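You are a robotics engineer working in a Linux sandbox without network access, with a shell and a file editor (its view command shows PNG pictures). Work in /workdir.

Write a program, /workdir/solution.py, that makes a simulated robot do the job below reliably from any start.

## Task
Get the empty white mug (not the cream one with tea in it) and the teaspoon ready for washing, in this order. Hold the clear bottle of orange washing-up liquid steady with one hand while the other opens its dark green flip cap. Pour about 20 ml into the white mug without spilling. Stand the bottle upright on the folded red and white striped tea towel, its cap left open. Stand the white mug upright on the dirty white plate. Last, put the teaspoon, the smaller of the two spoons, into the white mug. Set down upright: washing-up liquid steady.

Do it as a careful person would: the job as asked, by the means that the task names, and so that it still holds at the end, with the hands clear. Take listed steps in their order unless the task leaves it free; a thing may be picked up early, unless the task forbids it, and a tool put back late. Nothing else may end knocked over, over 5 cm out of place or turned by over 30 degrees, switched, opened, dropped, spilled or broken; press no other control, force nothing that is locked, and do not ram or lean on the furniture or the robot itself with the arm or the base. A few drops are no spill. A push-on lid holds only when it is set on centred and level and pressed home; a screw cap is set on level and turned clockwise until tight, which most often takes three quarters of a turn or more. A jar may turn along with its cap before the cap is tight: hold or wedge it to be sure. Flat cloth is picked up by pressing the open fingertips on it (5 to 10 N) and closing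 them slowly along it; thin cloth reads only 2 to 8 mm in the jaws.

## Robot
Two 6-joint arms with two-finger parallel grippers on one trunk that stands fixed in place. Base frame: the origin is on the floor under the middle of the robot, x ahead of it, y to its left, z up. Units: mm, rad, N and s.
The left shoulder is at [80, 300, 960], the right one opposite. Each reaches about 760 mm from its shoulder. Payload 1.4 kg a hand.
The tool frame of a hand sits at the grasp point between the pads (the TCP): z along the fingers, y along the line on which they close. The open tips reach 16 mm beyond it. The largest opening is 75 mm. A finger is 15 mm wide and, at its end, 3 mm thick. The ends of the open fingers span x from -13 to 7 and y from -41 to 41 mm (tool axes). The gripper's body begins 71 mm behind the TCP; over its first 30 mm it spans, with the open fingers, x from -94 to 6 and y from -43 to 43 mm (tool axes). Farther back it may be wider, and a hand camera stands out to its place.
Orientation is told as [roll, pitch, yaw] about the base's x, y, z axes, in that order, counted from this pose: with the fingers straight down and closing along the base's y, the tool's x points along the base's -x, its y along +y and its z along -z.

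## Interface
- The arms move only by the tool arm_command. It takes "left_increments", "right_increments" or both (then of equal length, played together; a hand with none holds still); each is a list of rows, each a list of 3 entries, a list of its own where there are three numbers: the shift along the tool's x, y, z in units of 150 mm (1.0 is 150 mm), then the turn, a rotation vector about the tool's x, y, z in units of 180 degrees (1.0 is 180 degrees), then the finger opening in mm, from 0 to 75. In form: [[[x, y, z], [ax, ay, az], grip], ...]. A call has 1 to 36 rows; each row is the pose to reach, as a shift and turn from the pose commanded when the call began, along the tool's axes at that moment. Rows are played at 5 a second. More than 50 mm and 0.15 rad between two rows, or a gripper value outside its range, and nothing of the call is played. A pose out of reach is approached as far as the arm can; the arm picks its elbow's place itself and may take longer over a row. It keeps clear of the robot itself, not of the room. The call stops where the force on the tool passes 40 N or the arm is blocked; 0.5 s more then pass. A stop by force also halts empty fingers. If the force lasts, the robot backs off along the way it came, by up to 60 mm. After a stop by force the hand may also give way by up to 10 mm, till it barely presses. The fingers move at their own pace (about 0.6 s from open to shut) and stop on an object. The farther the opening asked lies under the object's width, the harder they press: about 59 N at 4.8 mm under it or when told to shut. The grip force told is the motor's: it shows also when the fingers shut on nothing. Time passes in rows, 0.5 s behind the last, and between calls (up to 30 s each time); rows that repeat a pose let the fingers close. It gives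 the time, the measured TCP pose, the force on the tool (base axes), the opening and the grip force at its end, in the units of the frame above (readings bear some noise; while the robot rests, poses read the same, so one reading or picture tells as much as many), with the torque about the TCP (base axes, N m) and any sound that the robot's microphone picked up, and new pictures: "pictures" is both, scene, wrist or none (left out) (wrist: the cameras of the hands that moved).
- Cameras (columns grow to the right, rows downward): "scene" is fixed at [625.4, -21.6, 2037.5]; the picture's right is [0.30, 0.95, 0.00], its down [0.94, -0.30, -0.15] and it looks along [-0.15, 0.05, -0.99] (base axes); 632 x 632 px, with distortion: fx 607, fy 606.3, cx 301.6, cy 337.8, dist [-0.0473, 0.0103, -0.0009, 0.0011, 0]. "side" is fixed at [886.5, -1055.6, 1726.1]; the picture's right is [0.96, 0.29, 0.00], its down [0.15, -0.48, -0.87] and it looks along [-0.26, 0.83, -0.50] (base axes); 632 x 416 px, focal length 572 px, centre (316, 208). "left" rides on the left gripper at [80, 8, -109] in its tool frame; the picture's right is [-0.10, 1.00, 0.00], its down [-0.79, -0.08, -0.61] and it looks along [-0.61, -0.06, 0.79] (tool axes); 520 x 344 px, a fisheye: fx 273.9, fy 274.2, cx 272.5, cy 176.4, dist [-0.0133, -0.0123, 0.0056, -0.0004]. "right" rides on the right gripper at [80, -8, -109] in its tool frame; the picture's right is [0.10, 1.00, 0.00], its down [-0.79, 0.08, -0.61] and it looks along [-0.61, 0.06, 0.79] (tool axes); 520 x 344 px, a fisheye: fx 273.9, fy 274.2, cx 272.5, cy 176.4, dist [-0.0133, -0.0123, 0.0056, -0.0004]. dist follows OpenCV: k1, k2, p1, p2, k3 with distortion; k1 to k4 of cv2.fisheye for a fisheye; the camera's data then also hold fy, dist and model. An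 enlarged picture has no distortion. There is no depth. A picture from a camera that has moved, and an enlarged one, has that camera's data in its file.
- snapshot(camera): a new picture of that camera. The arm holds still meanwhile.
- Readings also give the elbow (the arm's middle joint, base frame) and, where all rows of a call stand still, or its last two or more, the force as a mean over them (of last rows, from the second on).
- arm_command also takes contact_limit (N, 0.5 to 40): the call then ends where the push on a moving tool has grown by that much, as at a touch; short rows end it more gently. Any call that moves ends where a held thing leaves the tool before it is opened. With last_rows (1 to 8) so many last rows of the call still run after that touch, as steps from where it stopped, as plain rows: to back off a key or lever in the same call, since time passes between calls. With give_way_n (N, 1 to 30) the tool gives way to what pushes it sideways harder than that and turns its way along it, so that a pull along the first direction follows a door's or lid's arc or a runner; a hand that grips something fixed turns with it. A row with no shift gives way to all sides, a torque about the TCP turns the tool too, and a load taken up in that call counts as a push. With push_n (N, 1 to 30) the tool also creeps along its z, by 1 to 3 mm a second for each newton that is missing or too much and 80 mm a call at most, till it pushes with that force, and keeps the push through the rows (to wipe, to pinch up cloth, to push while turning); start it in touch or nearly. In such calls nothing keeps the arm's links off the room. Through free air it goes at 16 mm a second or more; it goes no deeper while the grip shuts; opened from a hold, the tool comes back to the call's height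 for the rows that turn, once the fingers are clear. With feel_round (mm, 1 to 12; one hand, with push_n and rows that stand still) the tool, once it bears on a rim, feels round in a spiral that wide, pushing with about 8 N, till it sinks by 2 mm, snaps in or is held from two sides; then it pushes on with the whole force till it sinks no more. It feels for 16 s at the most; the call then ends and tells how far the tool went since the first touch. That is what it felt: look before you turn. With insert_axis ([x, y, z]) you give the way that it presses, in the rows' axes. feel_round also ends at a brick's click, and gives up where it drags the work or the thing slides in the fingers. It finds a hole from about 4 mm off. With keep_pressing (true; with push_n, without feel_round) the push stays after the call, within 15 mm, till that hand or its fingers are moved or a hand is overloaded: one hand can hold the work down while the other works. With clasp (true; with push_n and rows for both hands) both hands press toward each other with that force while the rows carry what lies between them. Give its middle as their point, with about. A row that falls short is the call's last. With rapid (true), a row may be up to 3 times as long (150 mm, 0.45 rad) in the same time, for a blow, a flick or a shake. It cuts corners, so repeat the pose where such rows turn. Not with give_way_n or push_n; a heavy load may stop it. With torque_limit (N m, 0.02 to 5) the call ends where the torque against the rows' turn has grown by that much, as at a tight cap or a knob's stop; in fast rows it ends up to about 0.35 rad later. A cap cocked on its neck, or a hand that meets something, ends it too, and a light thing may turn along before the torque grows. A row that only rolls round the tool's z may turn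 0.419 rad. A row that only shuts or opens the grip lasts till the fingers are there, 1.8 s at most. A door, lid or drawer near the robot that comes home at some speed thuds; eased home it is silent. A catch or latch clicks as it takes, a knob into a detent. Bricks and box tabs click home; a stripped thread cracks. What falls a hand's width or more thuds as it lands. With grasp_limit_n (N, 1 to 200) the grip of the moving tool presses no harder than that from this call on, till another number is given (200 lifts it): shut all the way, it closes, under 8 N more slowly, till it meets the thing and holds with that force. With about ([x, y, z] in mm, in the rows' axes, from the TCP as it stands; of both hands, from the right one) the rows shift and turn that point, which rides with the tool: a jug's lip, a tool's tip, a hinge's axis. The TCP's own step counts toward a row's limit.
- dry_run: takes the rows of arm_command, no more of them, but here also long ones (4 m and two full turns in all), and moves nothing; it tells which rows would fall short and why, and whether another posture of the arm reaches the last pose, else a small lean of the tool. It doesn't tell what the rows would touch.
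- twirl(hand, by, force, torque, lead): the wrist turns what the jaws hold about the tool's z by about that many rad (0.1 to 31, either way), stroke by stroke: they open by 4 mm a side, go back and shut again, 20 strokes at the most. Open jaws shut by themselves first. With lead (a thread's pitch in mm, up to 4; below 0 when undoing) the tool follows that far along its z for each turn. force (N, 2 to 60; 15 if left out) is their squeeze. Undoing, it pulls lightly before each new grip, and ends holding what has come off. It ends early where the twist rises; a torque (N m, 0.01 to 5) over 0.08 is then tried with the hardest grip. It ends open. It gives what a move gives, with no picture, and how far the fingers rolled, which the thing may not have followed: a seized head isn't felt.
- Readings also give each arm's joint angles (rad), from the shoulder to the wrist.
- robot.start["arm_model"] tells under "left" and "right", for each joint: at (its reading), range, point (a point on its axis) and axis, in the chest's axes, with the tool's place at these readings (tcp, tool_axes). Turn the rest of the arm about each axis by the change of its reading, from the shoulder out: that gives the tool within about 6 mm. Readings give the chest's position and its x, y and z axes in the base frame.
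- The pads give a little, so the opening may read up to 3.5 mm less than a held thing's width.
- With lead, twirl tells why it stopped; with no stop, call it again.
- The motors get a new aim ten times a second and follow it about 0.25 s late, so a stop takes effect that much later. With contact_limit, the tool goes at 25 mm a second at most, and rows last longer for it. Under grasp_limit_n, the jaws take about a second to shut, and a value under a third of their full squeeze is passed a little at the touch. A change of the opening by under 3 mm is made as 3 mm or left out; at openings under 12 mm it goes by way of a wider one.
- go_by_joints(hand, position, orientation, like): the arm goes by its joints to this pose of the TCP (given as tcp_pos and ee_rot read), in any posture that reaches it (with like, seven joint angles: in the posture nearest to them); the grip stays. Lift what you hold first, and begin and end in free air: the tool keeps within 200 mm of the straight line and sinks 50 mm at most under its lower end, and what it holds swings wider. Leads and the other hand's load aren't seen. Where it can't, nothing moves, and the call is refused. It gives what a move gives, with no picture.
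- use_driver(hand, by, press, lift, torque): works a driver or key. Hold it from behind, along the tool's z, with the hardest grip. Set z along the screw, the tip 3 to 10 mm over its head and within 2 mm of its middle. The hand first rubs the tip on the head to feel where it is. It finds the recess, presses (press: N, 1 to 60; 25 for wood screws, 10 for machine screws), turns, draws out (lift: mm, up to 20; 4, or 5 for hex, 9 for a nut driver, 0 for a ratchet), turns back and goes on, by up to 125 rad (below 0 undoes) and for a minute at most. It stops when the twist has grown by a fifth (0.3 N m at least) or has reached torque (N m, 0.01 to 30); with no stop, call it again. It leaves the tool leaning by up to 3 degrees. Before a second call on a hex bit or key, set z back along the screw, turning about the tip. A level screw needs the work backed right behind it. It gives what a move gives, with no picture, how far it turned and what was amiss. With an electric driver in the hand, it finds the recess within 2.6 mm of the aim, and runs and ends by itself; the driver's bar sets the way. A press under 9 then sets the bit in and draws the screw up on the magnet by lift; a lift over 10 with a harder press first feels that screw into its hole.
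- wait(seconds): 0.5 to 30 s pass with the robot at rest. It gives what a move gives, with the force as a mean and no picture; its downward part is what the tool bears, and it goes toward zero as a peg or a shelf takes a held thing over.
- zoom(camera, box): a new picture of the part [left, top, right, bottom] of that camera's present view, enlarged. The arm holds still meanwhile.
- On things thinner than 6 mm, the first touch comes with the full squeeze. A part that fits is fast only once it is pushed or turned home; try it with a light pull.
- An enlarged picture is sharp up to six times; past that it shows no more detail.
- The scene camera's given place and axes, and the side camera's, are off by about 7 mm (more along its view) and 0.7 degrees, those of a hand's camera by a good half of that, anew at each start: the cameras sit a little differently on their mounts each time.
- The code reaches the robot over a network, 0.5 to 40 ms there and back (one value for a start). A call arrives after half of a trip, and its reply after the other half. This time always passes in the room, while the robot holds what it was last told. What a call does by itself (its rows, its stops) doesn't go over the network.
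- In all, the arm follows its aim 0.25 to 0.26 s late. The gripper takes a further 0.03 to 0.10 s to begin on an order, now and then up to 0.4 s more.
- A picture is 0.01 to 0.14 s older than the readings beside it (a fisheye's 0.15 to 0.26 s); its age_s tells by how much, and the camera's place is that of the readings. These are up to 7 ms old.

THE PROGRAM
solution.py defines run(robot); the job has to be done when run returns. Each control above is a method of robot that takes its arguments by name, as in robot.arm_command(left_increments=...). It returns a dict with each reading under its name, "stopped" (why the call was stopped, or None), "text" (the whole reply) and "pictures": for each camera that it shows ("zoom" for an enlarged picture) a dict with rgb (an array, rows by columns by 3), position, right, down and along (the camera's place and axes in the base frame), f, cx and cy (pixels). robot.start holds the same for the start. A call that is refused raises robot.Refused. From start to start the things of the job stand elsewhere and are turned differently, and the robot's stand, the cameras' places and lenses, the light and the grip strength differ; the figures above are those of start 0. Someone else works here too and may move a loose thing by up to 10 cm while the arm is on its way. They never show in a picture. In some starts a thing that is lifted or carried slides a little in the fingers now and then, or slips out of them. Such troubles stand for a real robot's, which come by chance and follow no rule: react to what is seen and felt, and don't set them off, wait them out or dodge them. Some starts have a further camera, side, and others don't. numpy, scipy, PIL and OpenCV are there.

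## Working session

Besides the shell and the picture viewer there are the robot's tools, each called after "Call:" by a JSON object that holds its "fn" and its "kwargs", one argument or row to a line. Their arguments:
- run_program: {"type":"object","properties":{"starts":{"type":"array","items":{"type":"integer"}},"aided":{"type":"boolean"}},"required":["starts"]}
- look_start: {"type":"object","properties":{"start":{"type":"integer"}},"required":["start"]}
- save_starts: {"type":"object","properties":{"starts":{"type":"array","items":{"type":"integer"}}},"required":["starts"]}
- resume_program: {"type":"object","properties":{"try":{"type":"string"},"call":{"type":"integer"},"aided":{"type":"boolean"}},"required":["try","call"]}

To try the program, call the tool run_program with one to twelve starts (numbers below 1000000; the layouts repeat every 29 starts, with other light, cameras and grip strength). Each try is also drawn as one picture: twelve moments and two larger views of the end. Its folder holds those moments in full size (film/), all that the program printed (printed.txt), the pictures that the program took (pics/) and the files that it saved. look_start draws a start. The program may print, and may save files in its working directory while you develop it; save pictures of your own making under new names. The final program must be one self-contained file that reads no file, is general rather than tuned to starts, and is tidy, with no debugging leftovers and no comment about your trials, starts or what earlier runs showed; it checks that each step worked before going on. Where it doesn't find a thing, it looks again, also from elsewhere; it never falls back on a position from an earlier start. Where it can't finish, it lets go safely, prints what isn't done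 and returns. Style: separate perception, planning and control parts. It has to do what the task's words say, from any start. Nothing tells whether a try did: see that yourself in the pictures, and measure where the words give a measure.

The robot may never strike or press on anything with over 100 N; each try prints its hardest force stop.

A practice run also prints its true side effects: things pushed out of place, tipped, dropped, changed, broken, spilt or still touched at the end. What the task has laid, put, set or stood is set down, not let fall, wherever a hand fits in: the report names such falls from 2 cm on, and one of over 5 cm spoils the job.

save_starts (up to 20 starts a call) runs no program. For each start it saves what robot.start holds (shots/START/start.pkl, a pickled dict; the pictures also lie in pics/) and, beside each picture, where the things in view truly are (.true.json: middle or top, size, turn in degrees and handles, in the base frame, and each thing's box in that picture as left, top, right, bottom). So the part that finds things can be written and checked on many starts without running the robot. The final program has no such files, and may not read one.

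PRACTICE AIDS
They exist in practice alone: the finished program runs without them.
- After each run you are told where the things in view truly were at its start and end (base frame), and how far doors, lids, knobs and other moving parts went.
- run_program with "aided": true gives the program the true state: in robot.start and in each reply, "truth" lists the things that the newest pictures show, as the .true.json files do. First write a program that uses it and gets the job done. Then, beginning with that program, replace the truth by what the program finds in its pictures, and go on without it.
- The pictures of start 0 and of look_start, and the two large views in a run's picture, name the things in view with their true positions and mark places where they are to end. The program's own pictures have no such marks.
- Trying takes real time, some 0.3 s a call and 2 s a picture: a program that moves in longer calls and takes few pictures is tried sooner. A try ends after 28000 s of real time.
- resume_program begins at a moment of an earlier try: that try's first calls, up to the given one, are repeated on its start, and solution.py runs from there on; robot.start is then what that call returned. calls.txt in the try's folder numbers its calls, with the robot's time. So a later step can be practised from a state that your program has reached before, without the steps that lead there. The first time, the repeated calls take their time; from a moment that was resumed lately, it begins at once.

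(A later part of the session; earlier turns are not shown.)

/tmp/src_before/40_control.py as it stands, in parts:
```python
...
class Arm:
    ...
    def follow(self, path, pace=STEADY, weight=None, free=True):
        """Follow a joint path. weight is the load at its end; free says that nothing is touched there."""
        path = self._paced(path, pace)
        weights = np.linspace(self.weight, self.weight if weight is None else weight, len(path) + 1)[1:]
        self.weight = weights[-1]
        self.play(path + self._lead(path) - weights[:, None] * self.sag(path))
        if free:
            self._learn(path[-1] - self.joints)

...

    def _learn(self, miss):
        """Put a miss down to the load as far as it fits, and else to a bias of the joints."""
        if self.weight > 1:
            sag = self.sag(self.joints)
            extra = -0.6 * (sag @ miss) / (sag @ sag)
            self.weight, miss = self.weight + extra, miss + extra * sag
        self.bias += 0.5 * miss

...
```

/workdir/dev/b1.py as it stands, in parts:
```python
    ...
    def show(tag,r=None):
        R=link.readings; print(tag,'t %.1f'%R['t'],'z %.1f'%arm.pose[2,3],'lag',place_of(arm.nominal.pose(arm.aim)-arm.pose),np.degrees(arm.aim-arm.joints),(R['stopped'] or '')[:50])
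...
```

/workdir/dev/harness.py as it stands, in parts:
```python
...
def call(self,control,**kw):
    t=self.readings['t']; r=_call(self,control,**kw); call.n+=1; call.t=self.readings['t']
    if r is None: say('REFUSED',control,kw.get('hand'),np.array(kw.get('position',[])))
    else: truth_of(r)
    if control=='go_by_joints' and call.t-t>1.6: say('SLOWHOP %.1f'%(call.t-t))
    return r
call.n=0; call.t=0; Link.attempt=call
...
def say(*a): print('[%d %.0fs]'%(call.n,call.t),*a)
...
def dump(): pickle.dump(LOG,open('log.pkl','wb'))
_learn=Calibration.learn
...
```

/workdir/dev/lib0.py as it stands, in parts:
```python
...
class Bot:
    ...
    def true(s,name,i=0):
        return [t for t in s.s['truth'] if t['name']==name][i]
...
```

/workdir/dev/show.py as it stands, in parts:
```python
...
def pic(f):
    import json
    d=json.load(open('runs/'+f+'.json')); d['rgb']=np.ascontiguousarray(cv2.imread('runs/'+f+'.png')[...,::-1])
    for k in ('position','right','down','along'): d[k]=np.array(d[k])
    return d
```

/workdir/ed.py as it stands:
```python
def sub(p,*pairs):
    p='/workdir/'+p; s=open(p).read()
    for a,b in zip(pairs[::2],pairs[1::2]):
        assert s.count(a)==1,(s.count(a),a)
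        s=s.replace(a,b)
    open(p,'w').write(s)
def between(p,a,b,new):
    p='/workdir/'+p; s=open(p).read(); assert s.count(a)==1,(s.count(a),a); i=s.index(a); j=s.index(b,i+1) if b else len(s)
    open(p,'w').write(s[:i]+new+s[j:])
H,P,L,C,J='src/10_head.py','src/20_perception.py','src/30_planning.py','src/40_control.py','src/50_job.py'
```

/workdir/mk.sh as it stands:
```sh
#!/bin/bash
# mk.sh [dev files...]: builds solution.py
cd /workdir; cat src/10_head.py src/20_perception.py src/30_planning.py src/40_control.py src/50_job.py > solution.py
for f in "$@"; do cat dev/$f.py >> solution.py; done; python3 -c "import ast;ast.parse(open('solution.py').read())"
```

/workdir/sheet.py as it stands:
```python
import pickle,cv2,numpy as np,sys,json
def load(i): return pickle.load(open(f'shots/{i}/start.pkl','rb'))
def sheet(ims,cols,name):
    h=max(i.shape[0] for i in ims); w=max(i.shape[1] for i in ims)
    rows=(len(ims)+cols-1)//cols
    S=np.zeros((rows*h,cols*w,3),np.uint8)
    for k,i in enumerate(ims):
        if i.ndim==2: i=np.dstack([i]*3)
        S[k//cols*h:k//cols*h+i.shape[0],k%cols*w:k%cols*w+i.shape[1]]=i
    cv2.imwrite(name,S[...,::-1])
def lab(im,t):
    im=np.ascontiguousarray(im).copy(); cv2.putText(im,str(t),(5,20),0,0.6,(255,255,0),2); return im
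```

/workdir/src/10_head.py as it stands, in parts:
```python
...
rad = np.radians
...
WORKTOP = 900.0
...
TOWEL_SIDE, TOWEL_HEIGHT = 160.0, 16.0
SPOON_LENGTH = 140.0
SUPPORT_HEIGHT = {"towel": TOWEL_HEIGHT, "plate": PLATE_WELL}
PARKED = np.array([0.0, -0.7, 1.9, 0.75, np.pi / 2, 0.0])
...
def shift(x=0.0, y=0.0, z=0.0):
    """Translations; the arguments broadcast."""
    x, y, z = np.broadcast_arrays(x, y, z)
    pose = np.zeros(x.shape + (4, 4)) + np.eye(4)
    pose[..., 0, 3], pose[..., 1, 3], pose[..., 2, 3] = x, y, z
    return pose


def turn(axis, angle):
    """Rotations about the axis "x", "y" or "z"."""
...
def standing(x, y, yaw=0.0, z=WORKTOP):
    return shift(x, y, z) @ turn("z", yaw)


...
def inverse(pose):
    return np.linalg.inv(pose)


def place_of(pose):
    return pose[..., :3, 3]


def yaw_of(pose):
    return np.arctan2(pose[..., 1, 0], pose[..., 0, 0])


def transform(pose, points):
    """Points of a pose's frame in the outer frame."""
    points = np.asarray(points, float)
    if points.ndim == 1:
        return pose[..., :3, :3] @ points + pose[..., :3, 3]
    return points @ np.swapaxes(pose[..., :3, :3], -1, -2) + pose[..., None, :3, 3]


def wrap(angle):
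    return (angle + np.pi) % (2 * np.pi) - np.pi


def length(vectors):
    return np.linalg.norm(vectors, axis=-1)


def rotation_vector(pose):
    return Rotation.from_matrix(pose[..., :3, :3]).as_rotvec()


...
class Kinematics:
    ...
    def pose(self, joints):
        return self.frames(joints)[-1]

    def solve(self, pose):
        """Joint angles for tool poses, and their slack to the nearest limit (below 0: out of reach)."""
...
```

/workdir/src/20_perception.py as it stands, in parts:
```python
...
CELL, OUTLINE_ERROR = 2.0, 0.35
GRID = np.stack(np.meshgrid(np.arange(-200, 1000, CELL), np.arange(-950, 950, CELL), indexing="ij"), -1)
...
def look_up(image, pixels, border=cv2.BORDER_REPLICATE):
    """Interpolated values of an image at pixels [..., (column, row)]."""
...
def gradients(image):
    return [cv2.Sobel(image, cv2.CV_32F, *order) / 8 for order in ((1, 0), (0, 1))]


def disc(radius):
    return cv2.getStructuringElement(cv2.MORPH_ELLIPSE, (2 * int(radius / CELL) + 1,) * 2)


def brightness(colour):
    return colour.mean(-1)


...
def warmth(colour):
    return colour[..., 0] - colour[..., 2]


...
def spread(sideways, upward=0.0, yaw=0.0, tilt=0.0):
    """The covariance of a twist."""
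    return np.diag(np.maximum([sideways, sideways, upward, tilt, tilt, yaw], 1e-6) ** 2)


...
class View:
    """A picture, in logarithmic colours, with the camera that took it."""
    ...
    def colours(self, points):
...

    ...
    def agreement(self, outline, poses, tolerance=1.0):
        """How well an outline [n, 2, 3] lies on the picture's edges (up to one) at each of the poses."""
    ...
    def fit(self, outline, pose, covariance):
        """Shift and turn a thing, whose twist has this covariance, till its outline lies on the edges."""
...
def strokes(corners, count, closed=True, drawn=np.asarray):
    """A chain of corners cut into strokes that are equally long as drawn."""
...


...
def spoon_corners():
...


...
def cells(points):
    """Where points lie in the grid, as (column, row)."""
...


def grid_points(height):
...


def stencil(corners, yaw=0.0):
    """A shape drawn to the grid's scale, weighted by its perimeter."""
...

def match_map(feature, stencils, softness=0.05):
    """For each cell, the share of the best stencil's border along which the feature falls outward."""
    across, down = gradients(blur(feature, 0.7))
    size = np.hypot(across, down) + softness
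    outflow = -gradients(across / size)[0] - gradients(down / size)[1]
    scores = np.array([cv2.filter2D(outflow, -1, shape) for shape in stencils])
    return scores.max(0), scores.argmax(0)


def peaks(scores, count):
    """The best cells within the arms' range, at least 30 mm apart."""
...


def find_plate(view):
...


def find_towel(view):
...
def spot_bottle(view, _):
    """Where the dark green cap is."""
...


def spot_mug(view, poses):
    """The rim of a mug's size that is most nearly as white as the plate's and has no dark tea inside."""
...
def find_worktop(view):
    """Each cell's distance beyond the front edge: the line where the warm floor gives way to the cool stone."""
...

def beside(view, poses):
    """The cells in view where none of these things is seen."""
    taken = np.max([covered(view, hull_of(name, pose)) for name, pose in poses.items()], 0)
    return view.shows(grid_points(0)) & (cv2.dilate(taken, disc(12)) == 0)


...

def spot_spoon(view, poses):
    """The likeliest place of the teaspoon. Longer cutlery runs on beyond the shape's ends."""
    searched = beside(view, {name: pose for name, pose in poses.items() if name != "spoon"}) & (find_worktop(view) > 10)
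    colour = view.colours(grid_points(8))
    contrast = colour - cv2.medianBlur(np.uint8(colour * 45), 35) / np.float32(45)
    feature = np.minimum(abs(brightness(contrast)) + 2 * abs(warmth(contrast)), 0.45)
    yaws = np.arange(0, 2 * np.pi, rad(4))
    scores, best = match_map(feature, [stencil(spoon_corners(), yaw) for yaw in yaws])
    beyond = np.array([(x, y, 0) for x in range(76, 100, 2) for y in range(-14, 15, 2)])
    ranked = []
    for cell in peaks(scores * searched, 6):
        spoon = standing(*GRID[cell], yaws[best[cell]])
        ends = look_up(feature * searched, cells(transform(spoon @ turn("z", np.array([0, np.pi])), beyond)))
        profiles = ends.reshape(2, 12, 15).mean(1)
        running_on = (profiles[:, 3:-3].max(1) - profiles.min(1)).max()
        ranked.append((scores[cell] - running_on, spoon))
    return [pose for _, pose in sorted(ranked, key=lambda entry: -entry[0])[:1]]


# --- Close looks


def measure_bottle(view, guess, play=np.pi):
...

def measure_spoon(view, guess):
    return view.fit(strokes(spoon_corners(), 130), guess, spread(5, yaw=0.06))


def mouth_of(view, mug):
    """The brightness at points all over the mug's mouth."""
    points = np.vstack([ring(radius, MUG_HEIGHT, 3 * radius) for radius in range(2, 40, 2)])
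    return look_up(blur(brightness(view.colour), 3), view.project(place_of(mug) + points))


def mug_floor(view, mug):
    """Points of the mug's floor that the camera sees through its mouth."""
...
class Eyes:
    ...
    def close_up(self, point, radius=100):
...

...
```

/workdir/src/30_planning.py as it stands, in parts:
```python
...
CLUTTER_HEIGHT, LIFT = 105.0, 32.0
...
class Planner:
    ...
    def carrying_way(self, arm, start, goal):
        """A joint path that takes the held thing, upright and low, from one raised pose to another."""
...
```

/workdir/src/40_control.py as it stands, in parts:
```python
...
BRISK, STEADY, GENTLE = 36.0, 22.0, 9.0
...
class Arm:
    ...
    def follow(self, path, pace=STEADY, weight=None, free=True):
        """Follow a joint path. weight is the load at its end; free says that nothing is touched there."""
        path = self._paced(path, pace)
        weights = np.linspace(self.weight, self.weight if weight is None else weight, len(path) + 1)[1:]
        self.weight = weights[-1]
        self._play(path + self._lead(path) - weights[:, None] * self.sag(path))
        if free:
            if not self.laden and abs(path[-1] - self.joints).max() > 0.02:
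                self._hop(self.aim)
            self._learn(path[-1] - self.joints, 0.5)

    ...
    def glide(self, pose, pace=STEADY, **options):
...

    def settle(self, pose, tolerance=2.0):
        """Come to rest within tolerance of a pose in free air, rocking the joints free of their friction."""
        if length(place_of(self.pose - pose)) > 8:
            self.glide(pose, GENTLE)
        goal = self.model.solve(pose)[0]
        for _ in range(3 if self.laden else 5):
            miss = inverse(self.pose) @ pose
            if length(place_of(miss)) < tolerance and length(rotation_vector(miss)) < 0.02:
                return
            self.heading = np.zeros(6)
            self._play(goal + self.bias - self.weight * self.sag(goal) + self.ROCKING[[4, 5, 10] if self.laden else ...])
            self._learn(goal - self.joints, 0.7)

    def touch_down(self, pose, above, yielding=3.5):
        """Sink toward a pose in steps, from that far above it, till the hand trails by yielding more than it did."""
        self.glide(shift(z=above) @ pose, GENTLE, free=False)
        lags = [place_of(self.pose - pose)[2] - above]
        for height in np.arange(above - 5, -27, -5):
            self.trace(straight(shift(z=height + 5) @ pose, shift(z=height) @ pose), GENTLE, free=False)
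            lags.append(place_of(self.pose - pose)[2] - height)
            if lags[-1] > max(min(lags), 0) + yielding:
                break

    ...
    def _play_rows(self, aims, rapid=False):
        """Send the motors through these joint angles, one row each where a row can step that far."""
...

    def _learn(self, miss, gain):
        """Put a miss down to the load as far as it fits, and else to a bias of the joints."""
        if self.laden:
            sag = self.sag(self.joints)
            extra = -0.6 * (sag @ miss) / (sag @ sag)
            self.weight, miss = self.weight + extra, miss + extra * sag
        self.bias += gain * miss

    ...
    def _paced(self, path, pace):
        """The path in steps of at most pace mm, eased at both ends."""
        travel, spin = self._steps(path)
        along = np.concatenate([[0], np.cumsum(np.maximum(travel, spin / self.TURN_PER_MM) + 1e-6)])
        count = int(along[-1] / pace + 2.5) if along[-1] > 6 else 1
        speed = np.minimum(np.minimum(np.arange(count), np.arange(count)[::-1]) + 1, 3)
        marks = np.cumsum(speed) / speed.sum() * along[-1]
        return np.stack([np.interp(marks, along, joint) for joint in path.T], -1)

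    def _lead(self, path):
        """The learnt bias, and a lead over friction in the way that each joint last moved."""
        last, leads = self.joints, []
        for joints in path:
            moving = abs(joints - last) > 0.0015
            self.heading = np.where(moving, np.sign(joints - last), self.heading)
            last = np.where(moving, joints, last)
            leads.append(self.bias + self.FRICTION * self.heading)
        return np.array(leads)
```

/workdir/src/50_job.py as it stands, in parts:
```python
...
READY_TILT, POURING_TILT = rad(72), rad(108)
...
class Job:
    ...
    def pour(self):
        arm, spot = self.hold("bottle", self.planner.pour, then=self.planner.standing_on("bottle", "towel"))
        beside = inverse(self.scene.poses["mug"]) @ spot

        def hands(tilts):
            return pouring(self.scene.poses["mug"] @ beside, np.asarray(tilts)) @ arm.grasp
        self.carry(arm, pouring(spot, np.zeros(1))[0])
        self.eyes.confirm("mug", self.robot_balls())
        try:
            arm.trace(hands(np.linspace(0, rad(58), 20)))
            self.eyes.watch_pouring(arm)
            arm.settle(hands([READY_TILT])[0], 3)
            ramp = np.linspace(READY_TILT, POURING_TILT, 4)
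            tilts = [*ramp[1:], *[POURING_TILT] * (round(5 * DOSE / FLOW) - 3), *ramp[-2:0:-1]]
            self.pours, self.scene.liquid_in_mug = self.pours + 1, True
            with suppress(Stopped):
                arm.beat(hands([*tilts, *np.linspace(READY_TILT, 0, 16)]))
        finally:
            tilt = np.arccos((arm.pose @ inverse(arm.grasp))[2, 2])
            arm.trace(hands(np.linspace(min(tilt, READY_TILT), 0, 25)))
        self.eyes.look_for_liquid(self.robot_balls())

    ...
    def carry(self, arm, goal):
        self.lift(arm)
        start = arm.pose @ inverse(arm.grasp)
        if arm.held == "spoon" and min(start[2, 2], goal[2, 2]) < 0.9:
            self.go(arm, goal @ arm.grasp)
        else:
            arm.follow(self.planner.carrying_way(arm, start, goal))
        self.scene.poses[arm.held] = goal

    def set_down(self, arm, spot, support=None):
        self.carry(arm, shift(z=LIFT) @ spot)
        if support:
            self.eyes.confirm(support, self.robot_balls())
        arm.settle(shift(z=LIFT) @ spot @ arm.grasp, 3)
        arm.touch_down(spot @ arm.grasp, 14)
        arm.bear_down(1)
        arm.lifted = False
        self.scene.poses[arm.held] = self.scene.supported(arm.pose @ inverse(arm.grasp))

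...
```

```bash
cd /workdir; export PYTHONPATH=$PYTHONPATH:.; python3 - <<'E'
from ed import *
between(C,'    def settle(self','    def touch_down(','''    def settle(self, pose, tolerance=2.0):
        """Come to rest within tolerance of a pose in free air. A light hand rocks its joints out of their friction."""
        for _ in range(3 if self.laden else 5):
            miss = inverse(self.pose) @ pose
            distance = length(place_of(miss))
            if distance < tolerance and length(rotation_vector(miss)) < max(0.02, tolerance / 120):
                return
            if self.laden or distance > 8:
                self.glide(pose, GENTLE)
            else:
                goal, self.heading = self.model.solve(pose)[0], np.zeros(6)
                self._play_rows(goal + self.bias + self.ROCKING)
                self._learn(goal - self.joints)

''')
sub(C,'''        path = self._paced(path, pace)
        weights = np.linspace(self.weight, self.weight if weight is None else weight, len(path) + 1)[1:]
        self.weight = weights[-1]
''','''        before, self.weight = self.weight, self.weight if weight is None else weight
        path = self._paced(path, pace)
        weights = np.linspace(before, self.weight, len(path) + 1)[1:]
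''',"self._learn(path[-1] - self.joints, 0.5)","self._learn(path[-1] - self.joints)","def _learn(self, miss, gain):","def _learn(self, miss):","self.bias += gain * miss","self.bias += 0.5 * miss",
'''        """The path in steps of at most pace mm, eased at both ends."""''','''        """The path in rows of at most pace mm, eased at both ends, or in somewhat longer hops."""''',
'''        count = int(along[-1] / pace + 2.5) if along[-1] > 6 else 1
        speed = np.minimum(np.minimum(np.arange(count), np.arange(count)[::-1]) + 1, 3)
''','''        if self.laden or along[-1] < 6:
            speed = np.ones(int(along[-1] / pace / 1.5) + 1)
        else:
            rows = np.arange(int(along[-1] / pace + 2.5))
            speed = np.minimum(np.minimum(rows, rows[::-1]) + 1, 3)
''',"leads.append(self.bias + self.FRICTION * self.heading)","leads.append(self.bias + self.FRICTION * (1 + self.weight / 5) * self.heading)")
sub(J,"arm.follow(self.planner.carrying_way(arm, start, goal))","arm.follow(self.planner.carrying_way(arm, start, goal), BRISK if arm.laden else STEADY)",
"arm.settle(shift(z=LIFT) @ spot @ arm.grasp, 3)","arm.settle(shift(z=LIFT) @ spot @ arm.grasp, 5)","arm.settle(hands([READY_TILT])[0], 3)","arm.settle(hands([READY_TILT])[0], 4)")
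sub('dev/harness.py',"    if control=='go_by_joints' and call.t-t>1.6: say('SLOWHOP %.1f'%(call.t-t))\n","")
E
cat > dev/z1.py <<'E'

import pickle
def run(robot):
    j=Job(robot); out=[]
    for arm in j.arms:
        arm.glide(shift(-30, 0, 125) @ arm.pose, BRISK); arm.follow(np.linspace(arm.joints, PARKED, 30), BRISK)
    r=j.link.call('snapshot',camera='scene'); j.eyes.overview=View(r['pictures']['scene'])
    for t in r['truth']:
        if 'spoon' in t['name']:
            for d in ((0,) if t['name']=='teaspoon' else (-25,25)):
                c=np.array(t['centre'])+d*np.array([np.cos(rad(t['yaw'])),np.sin(rad(t['yaw'])),0])
                out.append((t,c,j.eyes.close_up(c).picture))
    pickle.dump((r['pictures']['scene'],r['truth'],out),open('z.pkl','wb'))
E
./mk.sh z1
```

```text
(no output)
```

Call:
{"fn": "run_program", "kwargs": {
  "starts": [30,32,35,39,42,47],
  "aided": true
}}

```text
start 30: the program ran to its end; ended at 9 s after 6 calls; force stops 0; side effects: none; picture: runs/047_start30/film.png
truly, at the start (base frame, mm): washing-up liquid bottle middle [552.0, 100.0, 1007.0], turned 33.0 degrees; flip lid middle [553.0, 99.0, 1118.0], turned to -0.0 degrees (shut 0.0, open 150.0); mug middle [584.0, 368.0, 947.0], turned 82.0 degrees; folded tea towel middle [723.0, -13.0, 908.0], turned -165.0 degrees; side plate middle [500.0, -108.0, 910.0], turned 88.0 degrees; teaspoon middle [582.0, -306.0, 907.0], turned -173.0 degrees; cutlery drawer middle [609.0, 150.0, 754.0], slid to 0.0 (shut 0.0, open 400.0); tumbler middle [600.0, -570.0, 946.0], turned -90.0 degrees; food cupboard door middle [424.0, -351.0, 503.0], turned to 0.0 degrees (shut 0.0, open 100.0); utensil drawer middle [608.0, 150.0, 600.0], slid to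 0.0 (shut 0.0, open 400.0)
truly, at the end (base frame, mm): washing-up liquid bottle middle [552.0, 100.0, 1007.0], turned 33.0 degrees; flip lid middle [553.0, 99.0, 1118.0], turned to -0.0 degrees (shut 0.0, open 150.0); mug middle [584.0, 368.0, 947.0], turned 82.0 degrees; folded tea towel middle [723.0, -13.0, 908.0], turned -165.0 degrees; side plate middle [500.0, -108.0, 910.0], turned 88.0 degrees; teaspoon middle [582.0, -306.0, 907.0], turned -173.0 degrees
truly, parts that move: flip lid turns from 0 (shut) to 150 (open) degrees: -0 at the start, -0 to -0 on the way, -0 at the end; cutlery drawer slides from 0 (shut) to 400 (open) mm: 0 at the start, 0 to 0 on the way, 0 at the end; food cupboard door turns from 0 (shut) to 100 (open) degrees: 0 at the start, 0 to 0 on the way, 0 at the end; utensil drawer slides from 0 (shut) to 400 (open) mm: 0 at the start, 0 to 0 on the way, 0 at the end

start 32: the program ran to its end; ended at 9 s after 6 calls; force stops 0; side effects: none; picture: runs/047_start32/film.png
truly, at the start (base frame, mm): washing-up liquid bottle middle [468.0, 137.0, 1007.0], turned 148.0 degrees; flip lid middle [469.0, 138.0, 1118.0], turned to -0.0 degrees (shut 0.0, open 150.0); mug middle [460.0, 298.0, 947.0], turned -115.0 degrees; folded tea towel middle [785.0, 105.0, 908.0], turned -155.0 degrees; side plate middle [561.0, -38.0, 910.0], turned -2.0 degrees; teaspoon middle [537.0, -188.0, 907.0], turned -11.0 degrees; cutlery drawer middle [609.0, 250.0, 754.0], slid to 0.0 (shut 0.0, open 400.0); tumbler middle [600.0, -470.0, 946.0], turned -90.0 degrees; food cupboard door middle [424.0, -251.0, 503.0], turned to 0.0 degrees (shut 0.0, open 100.0); utensil drawer middle [608.0, 250.0, 600.0], slid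 to 0.0 (shut 0.0, open 400.0); mug middle [740.0, -270.0, 947.0], turned -125.0 degrees
truly, at the end (base frame, mm): washing-up liquid bottle middle [468.0, 137.0, 1007.0], turned 148.0 degrees; flip lid middle [469.0, 138.0, 1118.0], turned to -0.0 degrees (shut 0.0, open 150.0); mug middle [460.0, 298.0, 947.0], turned -115.0 degrees; folded tea towel middle [785.0, 105.0, 908.0], turned -155.0 degrees; side plate middle [561.0, -38.0, 910.0], turned -2.0 degrees; teaspoon middle [537.0, -188.0, 907.0], turned -11.0 degrees; tumbler middle [600.0, -470.0, 946.0], turned -90.0 degrees
truly, parts that move: flip lid turns from 0 (shut) to 150 (open) degrees: -0 at the start, -0 to -0 on the way, -0 at the end; cutlery drawer slides from 0 (shut) to 400 (open) mm: 0 at the start, 0 to 0 on the way, 0 at the end; food cupboard door turns from 0 (shut) to 100 (open) degrees: 0 at the start, 0 to 0 on the way, 0 at the end; utensil drawer slides from 0 (shut) to 400 (open) mm: 0 at the start, 0 to 0 on the way, 0 at the end

start 35: the program ran to its end; ended at 9 s after 6 calls; force stops 0; side effects: none; picture: runs/047_start35/film.png
truly, at the start (base frame, mm): washing-up liquid bottle middle [481.0, 16.0, 1007.0], turned -10.0 degrees; flip lid middle [481.0, 15.0, 1118.0], turned to -0.0 degrees (shut 0.0, open 150.0); mug middle [514.0, 175.0, 947.0], turned 33.0 degrees; folded tea towel middle [749.0, -61.0, 908.0], turned 126.0 degrees; side plate middle [468.0, -175.0, 910.0], turned 6.0 degrees; teaspoon middle [492.0, -377.0, 907.0], turned -160.0 degrees; cutlery drawer middle [559.0, 100.0, 754.0], slid to 0.0 (shut 0.0, open 400.0); food cupboard door middle [374.0, -401.0, 503.0], turned to 0.0 degrees (shut 0.0, open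 100.0); tumbler middle [550.0, -620.0, 946.0], turned -90.0 degrees; mug middle [690.0, -420.0, 947.0], turned -125.0 degrees; utensil drawer middle [558.0, 100.0, 600.0], slid to 0.0 (shut 0.0, open 400.0); mug middle [730.0, -260.0, 947.0], turned -70.0 degrees; spoon middle [705.0, 285.0, 909.0], turned -16.0 degrees; fork middle [725.0, 375.0, 911.0], turned 18.0 degrees
truly, at the end (base frame, mm): washing-up liquid bottle middle [481.0, 16.0, 1007.0], turned -10.0 degrees; flip lid middle [481.0, 15.0, 1118.0], turned to -0.0 degrees (shut 0.0, open 150.0); mug middle [514.0, 175.0, 947.0], turned 33.0 degrees; folded tea towel middle [749.0, -61.0, 908.0], turned 126.0 degrees; side plate middle [468.0, -175.0, 910.0], turned 6.0 degrees; teaspoon middle [492.0, -377.0, 907.0], turned -160.0 degrees
truly, parts that move: flip lid turns from 0 (shut) to 150 (open) degrees: -0 at the start, -0 to -0 on the way, -0 at the end; cutlery drawer slides from 0 (shut) to 400 (open) mm: 0 at the start, 0 to 0 on the way, 0 at the end; food cupboard door turns from 0 (shut) to 100 (open) degrees: 0 at the start, 0 to 0 on the way, 0 at the end; utensil drawer slides from 0 (shut) to 400 (open) mm: 0 at the start, 0 to 0 on the way, 0 at the end

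start 39: the program ran to its end; ended at 9 s after 6 calls; force stops 0; side effects: none; picture: runs/047_start39/film.png
truly, at the start (base frame, mm): washing-up liquid bottle middle [471.0, 130.0, 1007.0], turned -16.0 degrees; flip lid middle [471.0, 129.0, 1118.0], turned to -0.0 degrees (shut 0.0, open 150.0); mug middle [444.0, 273.0, 947.0], turned -169.0 degrees; folded tea towel middle [748.0, 14.0, 908.0], turned 171.0 degrees; side plate middle [491.0, -114.0, 910.0], turned -68.0 degrees; teaspoon middle [509.0, -305.0, 907.0], turned 161.0 degrees; tumbler middle [600.0, -570.0, 946.0], turned -90.0 degrees; food cupboard door middle [424.0, -351.0, 503.0], turned to 0.0 degrees (shut 0.0, open 100.0); cutlery drawer middle [609.0, 150.0, 754.0], slid to 0.0 (shut 0.0, open 400.0); mug middle [740.0, -370.0, 947.0], turned -125.0 degrees
truly, at the end (base frame, mm): washing-up liquid bottle middle [471.0, 130.0, 1007.0], turned -16.0 degrees; flip lid middle [471.0, 129.0, 1118.0], turned to -0.0 degrees (shut 0.0, open 150.0); mug middle [444.0, 273.0, 947.0], turned -169.0 degrees; folded tea towel middle [748.0, 14.0, 908.0], turned 171.0 degrees; side plate middle [491.0, -114.0, 910.0], turned -68.0 degrees; teaspoon middle [509.0, -305.0, 907.0], turned 161.0 degrees
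truly, parts that move: flip lid turns from 0 (shut) to 150 (open) degrees: -0 at the start, -0 to -0 on the way, -0 at the end; food cupboard door turns from 0 (shut) to 100 (open) degrees: 0 at the start, 0 to 0 on the way, 0 at the end; cutlery drawer slides from 0 (shut) to 400 (open) mm: 0 at the start, 0 to 0 on the way, 0 at the end

start 42: the program ran to its end; ended at 9 s after 6 calls; force stops 0; side effects: none; picture: runs/047_start42/film.png
truly, at the start (base frame, mm): washing-up liquid bottle middle [472.0, 160.0, 1007.0], turned 71.0 degrees; flip lid middle [473.0, 160.0, 1118.0], turned to -0.0 degrees (shut 0.0, open 150.0); mug middle [577.0, 282.0, 947.0], turned -168.0 degrees; folded tea towel middle [745.0, 8.0, 908.0], turned 165.0 degrees; side plate middle [530.0, -120.0, 910.0], turned -90.0 degrees; teaspoon middle [533.0, -391.0, 907.0], turned 87.0 degrees; cutlery drawer middle [609.0, 150.0, 754.0], slid to 0.0 (shut 0.0, open 400.0); tumbler middle [600.0, -570.0, 946.0], turned -90.0 degrees; food cupboard door middle [424.0, -351.0, 503.0], turned to 0.0 degrees (shut 0.0, open 100.0); utensil drawer middle [608.0, 150.0, 600.0], slid to 0.0 (shut 0.0, open 400.0); mug middle [740.0, -370.0, 947.0], turned -125.0 degrees
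truly, at the end (base frame, mm): washing-up liquid bottle middle [472.0, 160.0, 1007.0], turned 71.0 degrees; flip lid middle [473.0, 160.0, 1118.0], turned to -0.0 degrees (shut 0.0, open 150.0); mug middle [577.0, 282.0, 947.0], turned -168.0 degrees; folded tea towel middle [745.0, 8.0, 908.0], turned 165.0 degrees; side plate middle [530.0, -120.0, 910.0], turned -90.0 degrees; teaspoon middle [533.0, -391.0, 907.0], turned 87.0 degrees
truly, parts that move: flip lid turns from 0 (shut) to 150 (open) degrees: -0 at the start, -0 to -0 on the way, -0 at the end; cutlery drawer slides from 0 (shut) to 400 (open) mm: 0 at the start, 0 to 0 on the way, 0 at the end; food cupboard door turns from 0 (shut) to 100 (open) degrees: 0 at the start, 0 to 0 on the way, 0 at the end; utensil drawer slides from 0 (shut) to 400 (open) mm: 0 at the start, 0 to 0 on the way, 0 at the end

start 47: the program ran to its end; ended at 9 s after 6 calls; force stops 0; side effects: none; picture: runs/047_start47/film.png
truly, at the start (base frame, mm): washing-up liquid bottle middle [528.0, -388.0, 1007.0], turned -11.0 degrees; flip lid middle [528.0, -389.0, 1118.0], turned to -0.0 degrees (shut 0.0, open 150.0); mug middle [689.0, -148.0, 947.0], turned 85.0 degrees; folded tea towel middle [585.0, -614.0, 908.0], turned -51.0 degrees; side plate middle [269.0, -577.0, 910.0], turned 140.0 degrees; teaspoon middle [119.0, -643.0, 907.0], turned -54.0 degrees; cutlery drawer middle [572.0, -360.0, 754.0], slid to 0.0 (shut 0.0, open 400.0); utensil drawer middle [572.0, -359.0, 600.0], slid to 0.0 (shut 0.0, open 400.0)
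truly, at the end (base frame, mm): washing-up liquid bottle middle [528.0, -388.0, 1007.0], turned -11.0 degrees; flip lid middle [528.0, -389.0, 1118.0], turned to -0.0 degrees (shut 0.0, open 150.0); mug middle [689.0, -148.0, 947.0], turned 85.0 degrees; folded tea towel middle [585.0, -614.0, 908.0], turned -51.0 degrees; side plate middle [269.0, -577.0, 910.0], turned 140.0 degrees; teaspoon middle [119.0, -643.0, 907.0], turned -54.0 degrees
truly, parts that move: flip lid turns from 0 (shut) to 150 (open) degrees: -0 at the start, -0 to -0 on the way, -0 at the end; cutlery drawer slides from 0 (shut) to 400 (open) mm: 0 at the start, 0 to 0 on the way, 0 at the end; utensil drawer slides from 0 (shut) to 400 (open) mm: 0 at the start, 0 to 0 on the way, 0 at the end
```

```bash
cd /workdir; export PYTHONPATH=$PYTHONPATH:. OMP_NUM_THREADS=1 OPENBLAS_NUM_THREADS=1; cat > dev/t_sp.py <<'E'
exec(open('dev/show.py').read().split("if __name__")[0]); exec(open('dev/show.py').read().split("'view/a.png')")[1])
import json
def parts(v,G,sp=5):
    o=strokes(spoon_corners(),130); s=v.fit(o,G,spread(sp,yaw=.06))
    bowl=v.agreement(o[o[:,0,0]>23],s.pose); big=max(v.fit(o*1.35,s.pose@shift(d),spread(4,yaw=.03)).score for d in (-24,24))
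    return s,bowl,big
def ray(p,u=316,w=316,h=0):
    r=p['along']+p['right']*(u-p['cx'])/p['f']+p['down']*(w-p['cy'])/p['f']; return p['position']+r*(WORKTOP+h-p['position'][2])/r[2]
def best(v,g):
    P=standing(*(g[:2]+np.array([(x,y) for x in range(-24,25,4) for y in range(-24,25,4)])[:,None,:]).transpose(2,0,1),np.arange(0,6.28,.05)[None]).reshape(-1,4,4)
    return P[np.argmax(v.agreement(strokes(spoon_corners(),50),P,3.))]
print('true teaspoons')
for f in sorted(glob.glob('runs/047*/z.pkl')):
    for t,c,p in pickle.load(open(f,'rb'))[2]:
        v=View(p); s,b,g=parts(v,best(v,c)); print(f[5:-6],'%.2f %.2f %.2f'%(s.score,b,g),end=' | ')
for k in ['046_start9/pics/138_zoom','046_start9/pics/011_zoom']+[f[5:-5] for f in sorted(glob.glob('runs/02[34]*/pics/010_zoom.json'))]:
    p=pic(k); v=View(p); s,b,g=parts(v,best(v,ray(p))); print(k[:12],'%.2f %.2f %.2f'%(s.score,b,g),end=' | ')
print('\nbig')
p=pic('046_start9/pics/139_zoom'); v=View(p); o=strokes(spoon_corners(),130); B=v.fit(o*1.35,standing(815,374,rad(-15)),spread(12,yaw=.1)); print(B.score)
for d in (-24,0,24):
    for a in (0,np.pi): s,b,g=parts(v,B.pose@shift(d)@turn('z',a)); print(d,int(a),'%.2f %.2f %.2f'%(s.score,b,g))
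E
python3 dev/t_sp.py
```

```text
true teaspoons
047_start30 0.69 0.66 0.35 | 047_start32 0.69 0.55 0.39 | 047_start35 0.66 0.65 0.33 | 047_start39 0.69 0.66 0.34 | 047_start42 0.71 0.55 0.33 | 047_start47 0.66 0.54 0.35 | 046_start9/p 0.53 0.65 0.25 | 046_start9/p 0.64 0.64 0.31 | 
big
0.6415873278925518
-24 0 0.50 -0.03 0.64
-24 3 0.55 0.15 0.39
0 0 0.59 0.34 0.64
0 3 0.54 0.14 0.39
24 0 0.59 0.34 0.64
24 3 0.38 0.17 0.34
```

```bash
cd /workdir; export PYTHONPATH=$PYTHONPATH:. OMP_NUM_THREADS=1 OPENBLAS_NUM_THREADS=1; python3 - <<'E'
from ed import *
sub(H,"SPOON_LENGTH = 140.0","SPOON_LENGTH, LARGER_SPOON_LENGTH = 140.0, 189.0")
between(P,"def measure_spoon(","def mouth_of(",'''def measure_spoon(view, guess):
    """The teaspoon's pose. Its outline also fits along other cutlery, but not with the bowl, or worse than a larger one."""
    outline = strokes(spoon_corners(), 130)
    spoon = view.fit(outline, guess, spread(5, yaw=0.06))
    bowl = view.agreement(outline[outline[:, 0, 0] > 23], spoon.pose)
    larger = max(view.fit(outline * LARGER_SPOON_LENGTH / SPOON_LENGTH, spoon.pose @ shift(x), spread(4, yaw=0.03)).score
                 for x in (-24, 24))
    return replace(spoon, score=min(spoon.score, 1.2 * bowl) * (spoon.score > larger))


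''')
sub(P,'''def beside(view, poses):
    """The cells in view where none of these things is seen."""''','''def beside(view, poses, margin=12):
    """The cells in view where none of these things is seen."""''',"cv2.dilate(taken, disc(12)) == 0","cv2.dilate(taken, disc(margin)) == 0")
between(P,"def spot_spoon(","# --- Close looks",'''def spot_spoon(view, poses):
    """The likeliest places of the teaspoon. Longer cutlery runs on beyond the shape's ends."""
    others = {name: pose for name, pose in poses.items() if name != "spoon"}
    searched = beside(view, others, 4) & (find_worktop(view) > 4)
    away, nearest = ndimage.distance_transform_edt(~searched, return_indices=True)
    colour = view.colours(grid_points(8))[tuple(nearest)]
    contrast = colour - cv2.medianBlur(np.uint8(colour * 45), 35) / np.float32(45)
    feature = np.minimum(abs(brightness(contrast)) + 2 * abs(warmth(contrast)), 0.45)
    yaws = np.arange(0, 2 * np.pi, rad(4))
    scores, best = match_map(feature, [stencil(spoon_corners(), yaw) for yaw in yaws], searched)
    beyond = np.array([(x, y, 0) for x in range(76, 100, 2) for y in range(-14, 15, 2)])
    ranked = []
    for cell in peaks(scores * (away * CELL < 14), 8):
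        spoon = standing(*GRID[cell], yaws[best[cell]])
        ends = look_up(feature * searched, cells(transform(spoon @ turn("z", np.array([0, np.pi])), beyond)))
        profiles = ends.reshape(2, 12, 15).mean(1)
        running_on = (profiles[:, 3:-3].max(1) - profiles.min(1)).max()
        ranked.append((scores[cell] - running_on, spoon))
    return [pose for _, pose in sorted(ranked, key=lambda entry: -entry[0])[:4]]


''')
sub(P,'''def match_map(feature, stencils, softness=0.05):''','''def match_map(feature, stencils, counted=True):''','''np.hypot(across, down) + softness''','''np.hypot(across, down) + 0.05''',
"outflow = -gradients(across / size)[0] - gradients(down / size)[1]","outflow = -gradients(across / size * counted)[0] - gradients(down / size * counted)[1]")
E
cat > dev/t_sp2.py <<'E'
exec(open('dev/show.py').read().split("if __name__")[0]); exec(open('dev/show.py').read().split("'view/a.png')")[1])
import json
def test(name,p,sp):
    v=View(p); P={'plate':find_plate(v).pose,'towel':find_towel(v).pose}; P['bottle']=spot_bottle(v,P)[0]; m=spot_mug(v,P)
    if m: P['mug']=m[0]
    C=spot_spoon(v,P); d=[length(place_of(c)[:2]-sp[:2]) for c in C]; i=int(np.argmin(d)); print(name,i,'%.0f/%.0f'%(d[i],np.degrees(wrap(yaw_of(C[i])-rad(sp[2])))),end=' | ')
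if sys.argv[1]=='0':
    for k in ('134','314','666'): test(k,pic('046_start9/pics/%s_scene'%k),np.array([502,-249,150]))
    for f in sorted(glob.glob('runs/047*/z.pkl')):
        p,T,_=pickle.load(open(f,'rb')); t=[t for t in T if t['name']=='teaspoon'][0]; test(f[5:-6],p,np.r_[t['centre'][:2],t['yaw']])
else:
  for f in sorted(glob.glob('shots/*/start.pkl')):
    T=json.load(open(f.replace('start.pkl','pics/000_scene.true.json'))); T=T if isinstance(T,list) else T['things']; t=[t for t in T if t['name']=='teaspoon']
    if t: test(f.split('/')[1],pickle.load(open(f,'rb'))['pictures']['scene'],np.r_[t[0]['centre'][:2],t[0]['yaw']])
E
python3 dev/t_sp2.py 0 > /tmp/o0 & python3 dev/t_sp2.py 1 > /tmp/o1; wait; cat /tmp/o0 /tmp/o1
```

```text
134 3 364/150 | 314 2 369/150 | 666 3 369/150 | 047_start30 0 10/1 | 047_start32 0 13/-1 | 047_start35 0 11/-0 | 047_start39 0 9/3 | 047_start42 0 14/1 | 047_start47 0 10/-2 | 0 0 16/3 | 1 0 14/1 | 10 0 9/3 | 11 0 12/2 | 12 0 6/3 | 13 0 8/1 | 14 0 8/3 | 15 0 9/-1 | 16 0 4/0 | 17 0 16/1 | 18 0 1/-2 | 19 0 27/-0 | 2 0 9/1 | 3 0 13/-1 | 4 0 37/4 | 5 0 17/-2 | 6 0 9/-0 | 7 0 15/-1 | 8 0 11/-3 | 9 0 19/2 | 
```

```bash
cd /workdir; export PYTHONPATH=$PYTHONPATH:. OMP_NUM_THREADS=1; cat > dev/t_sp3.py <<'E'
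exec(open('dev/show.py').read().split("if __name__")[0]); exec(open('dev/show.py').read().split("'view/a.png')")[1])
view=View(pic('046_start9/pics/134_scene')); poses={'plate':find_plate(view).pose}
searched = beside(view, poses, 4) & (find_worktop(view) > 4)
away, nearest = ndimage.distance_transform_edt(~searched, return_indices=True)
colour = view.colours(grid_points(8))[tuple(nearest)]
contrast = colour - cv2.medianBlur(np.uint8(colour * 45), 35) / np.float32(45)
feature = np.minimum(abs(brightness(contrast)) + 2 * abs(warmth(contrast)), 0.45)
yaws = np.arange(0, 2 * np.pi, rad(4))
scores, best = match_map(feature, [stencil(spoon_corners(), yaw) for yaw in yaws], searched)
c,r=np.int32(cells(np.array([510.,-266]))); s=np.s_[r-60:r+60,c-60:c+60]
ims=[np.uint8(np.exp(view.colours(grid_points(8)))[s].clip(0,255)),np.uint8(np.exp(colour[s]).clip(0,255)),np.uint8(feature[s]*500),np.uint8((scores[s]*500).clip(0,255))]
sheet([cv2.resize(i,(360,360),interpolation=0) for i in ims],4,'view/a.png'); print(scores[r-4:r+5,c-4:c+5].max(), [round(float(scores[c]),2) for c in peaks(scores*(away*CELL<14),12)])
E
python3 dev/t_sp3.py
```

```text
0.15500717 [0.43, 0.42, 0.37, 0.34, 0.34, 0.32, 0.31, 0.31, 0.31, 0.3, 0.29, 0.29]
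```

View /workdir/view/a.png

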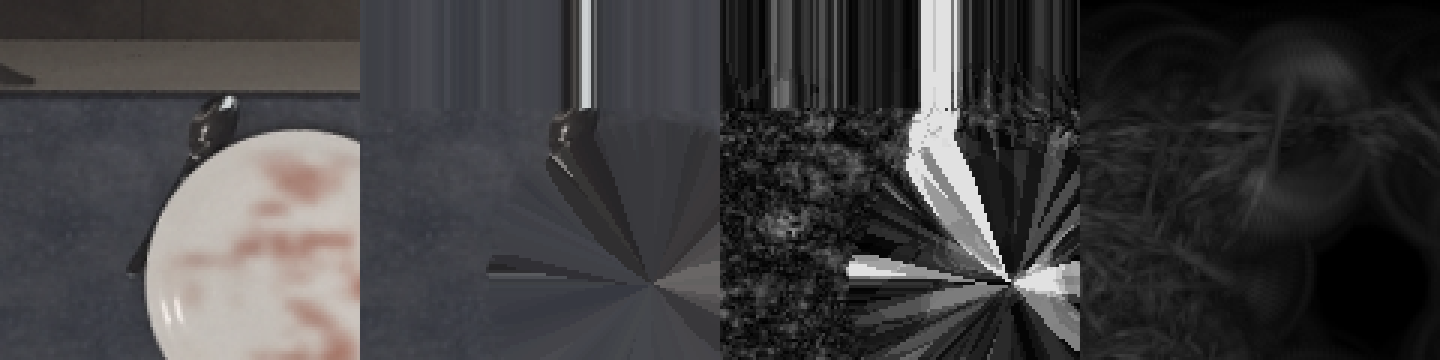

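```bash
cd /workdir; ls; ls src dev; wc -l src/*; cat mk.sh; cat ed.py
```

```text
dev
ed.py
mk.sh
pics
pics.py
runs
scenes
sheet.py
shots
solution.py
src
start0
view
dev:
b1.py
b2.py
c1.py
c2.py
e1.py
e2.py
e3.py
e4.py
e5.py
e6.py
e7.py
e8.py
f1.py
handview.py
harness.py
layouts.py
lib0.py
lidset.pkl
looks.py
p1.py
pt.sh
s1.py
s2.py
show.py
t_cl.py
t_geo.py
t_lid.py
t_lid2.py
t_lid3.py
t_lid4.py
t_liq.py
t_map.py
t_mug.py
t_plan.py
t_scene.py
t_sp.py
t_sp2.py
t_sp3.py
tr.sh
z1.py

src:
10_head.py
20_perception.py
30_planning.py
40_control.py
50_job.py
  189 src/10_head.py
  704 src/20_perception.py
  411 src/30_planning.py
  232 src/40_control.py
  292 src/50_job.py
 1828 total
#!/bin/bash
# mk.sh [dev files...]: builds solution.py
cd /workdir; cat src/10_head.py src/20_perception.py src/30_planning.py src/40_control.py src/50_job.py > solution.py
for f in "$@"; do cat dev/$f.py >> solution.py; done; python3 -c "import ast;ast.parse(open('solution.py').read())"
def sub(p,*pairs):
    p='/workdir/'+p; s=open(p).read()
    for a,b in zip(pairs[::2],pairs[1::2]):
        assert s.count(a)==1,(s.count(a),a)
        s=s.replace(a,b)
    open(p,'w').write(s)
def between(p,a,b,new):
    p='/workdir/'+p; s=open(p).read(); assert s.count(a)==1,(s.count(a),a); i=s.index(a); j=s.index(b,i+1) if b else len(s)
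    open(p,'w').write(s[:i]+new+s[j:])
H,P,L,C,J='src/10_head.py','src/20_perception.py','src/30_planning.py','src/40_control.py','src/50_job.py'
```

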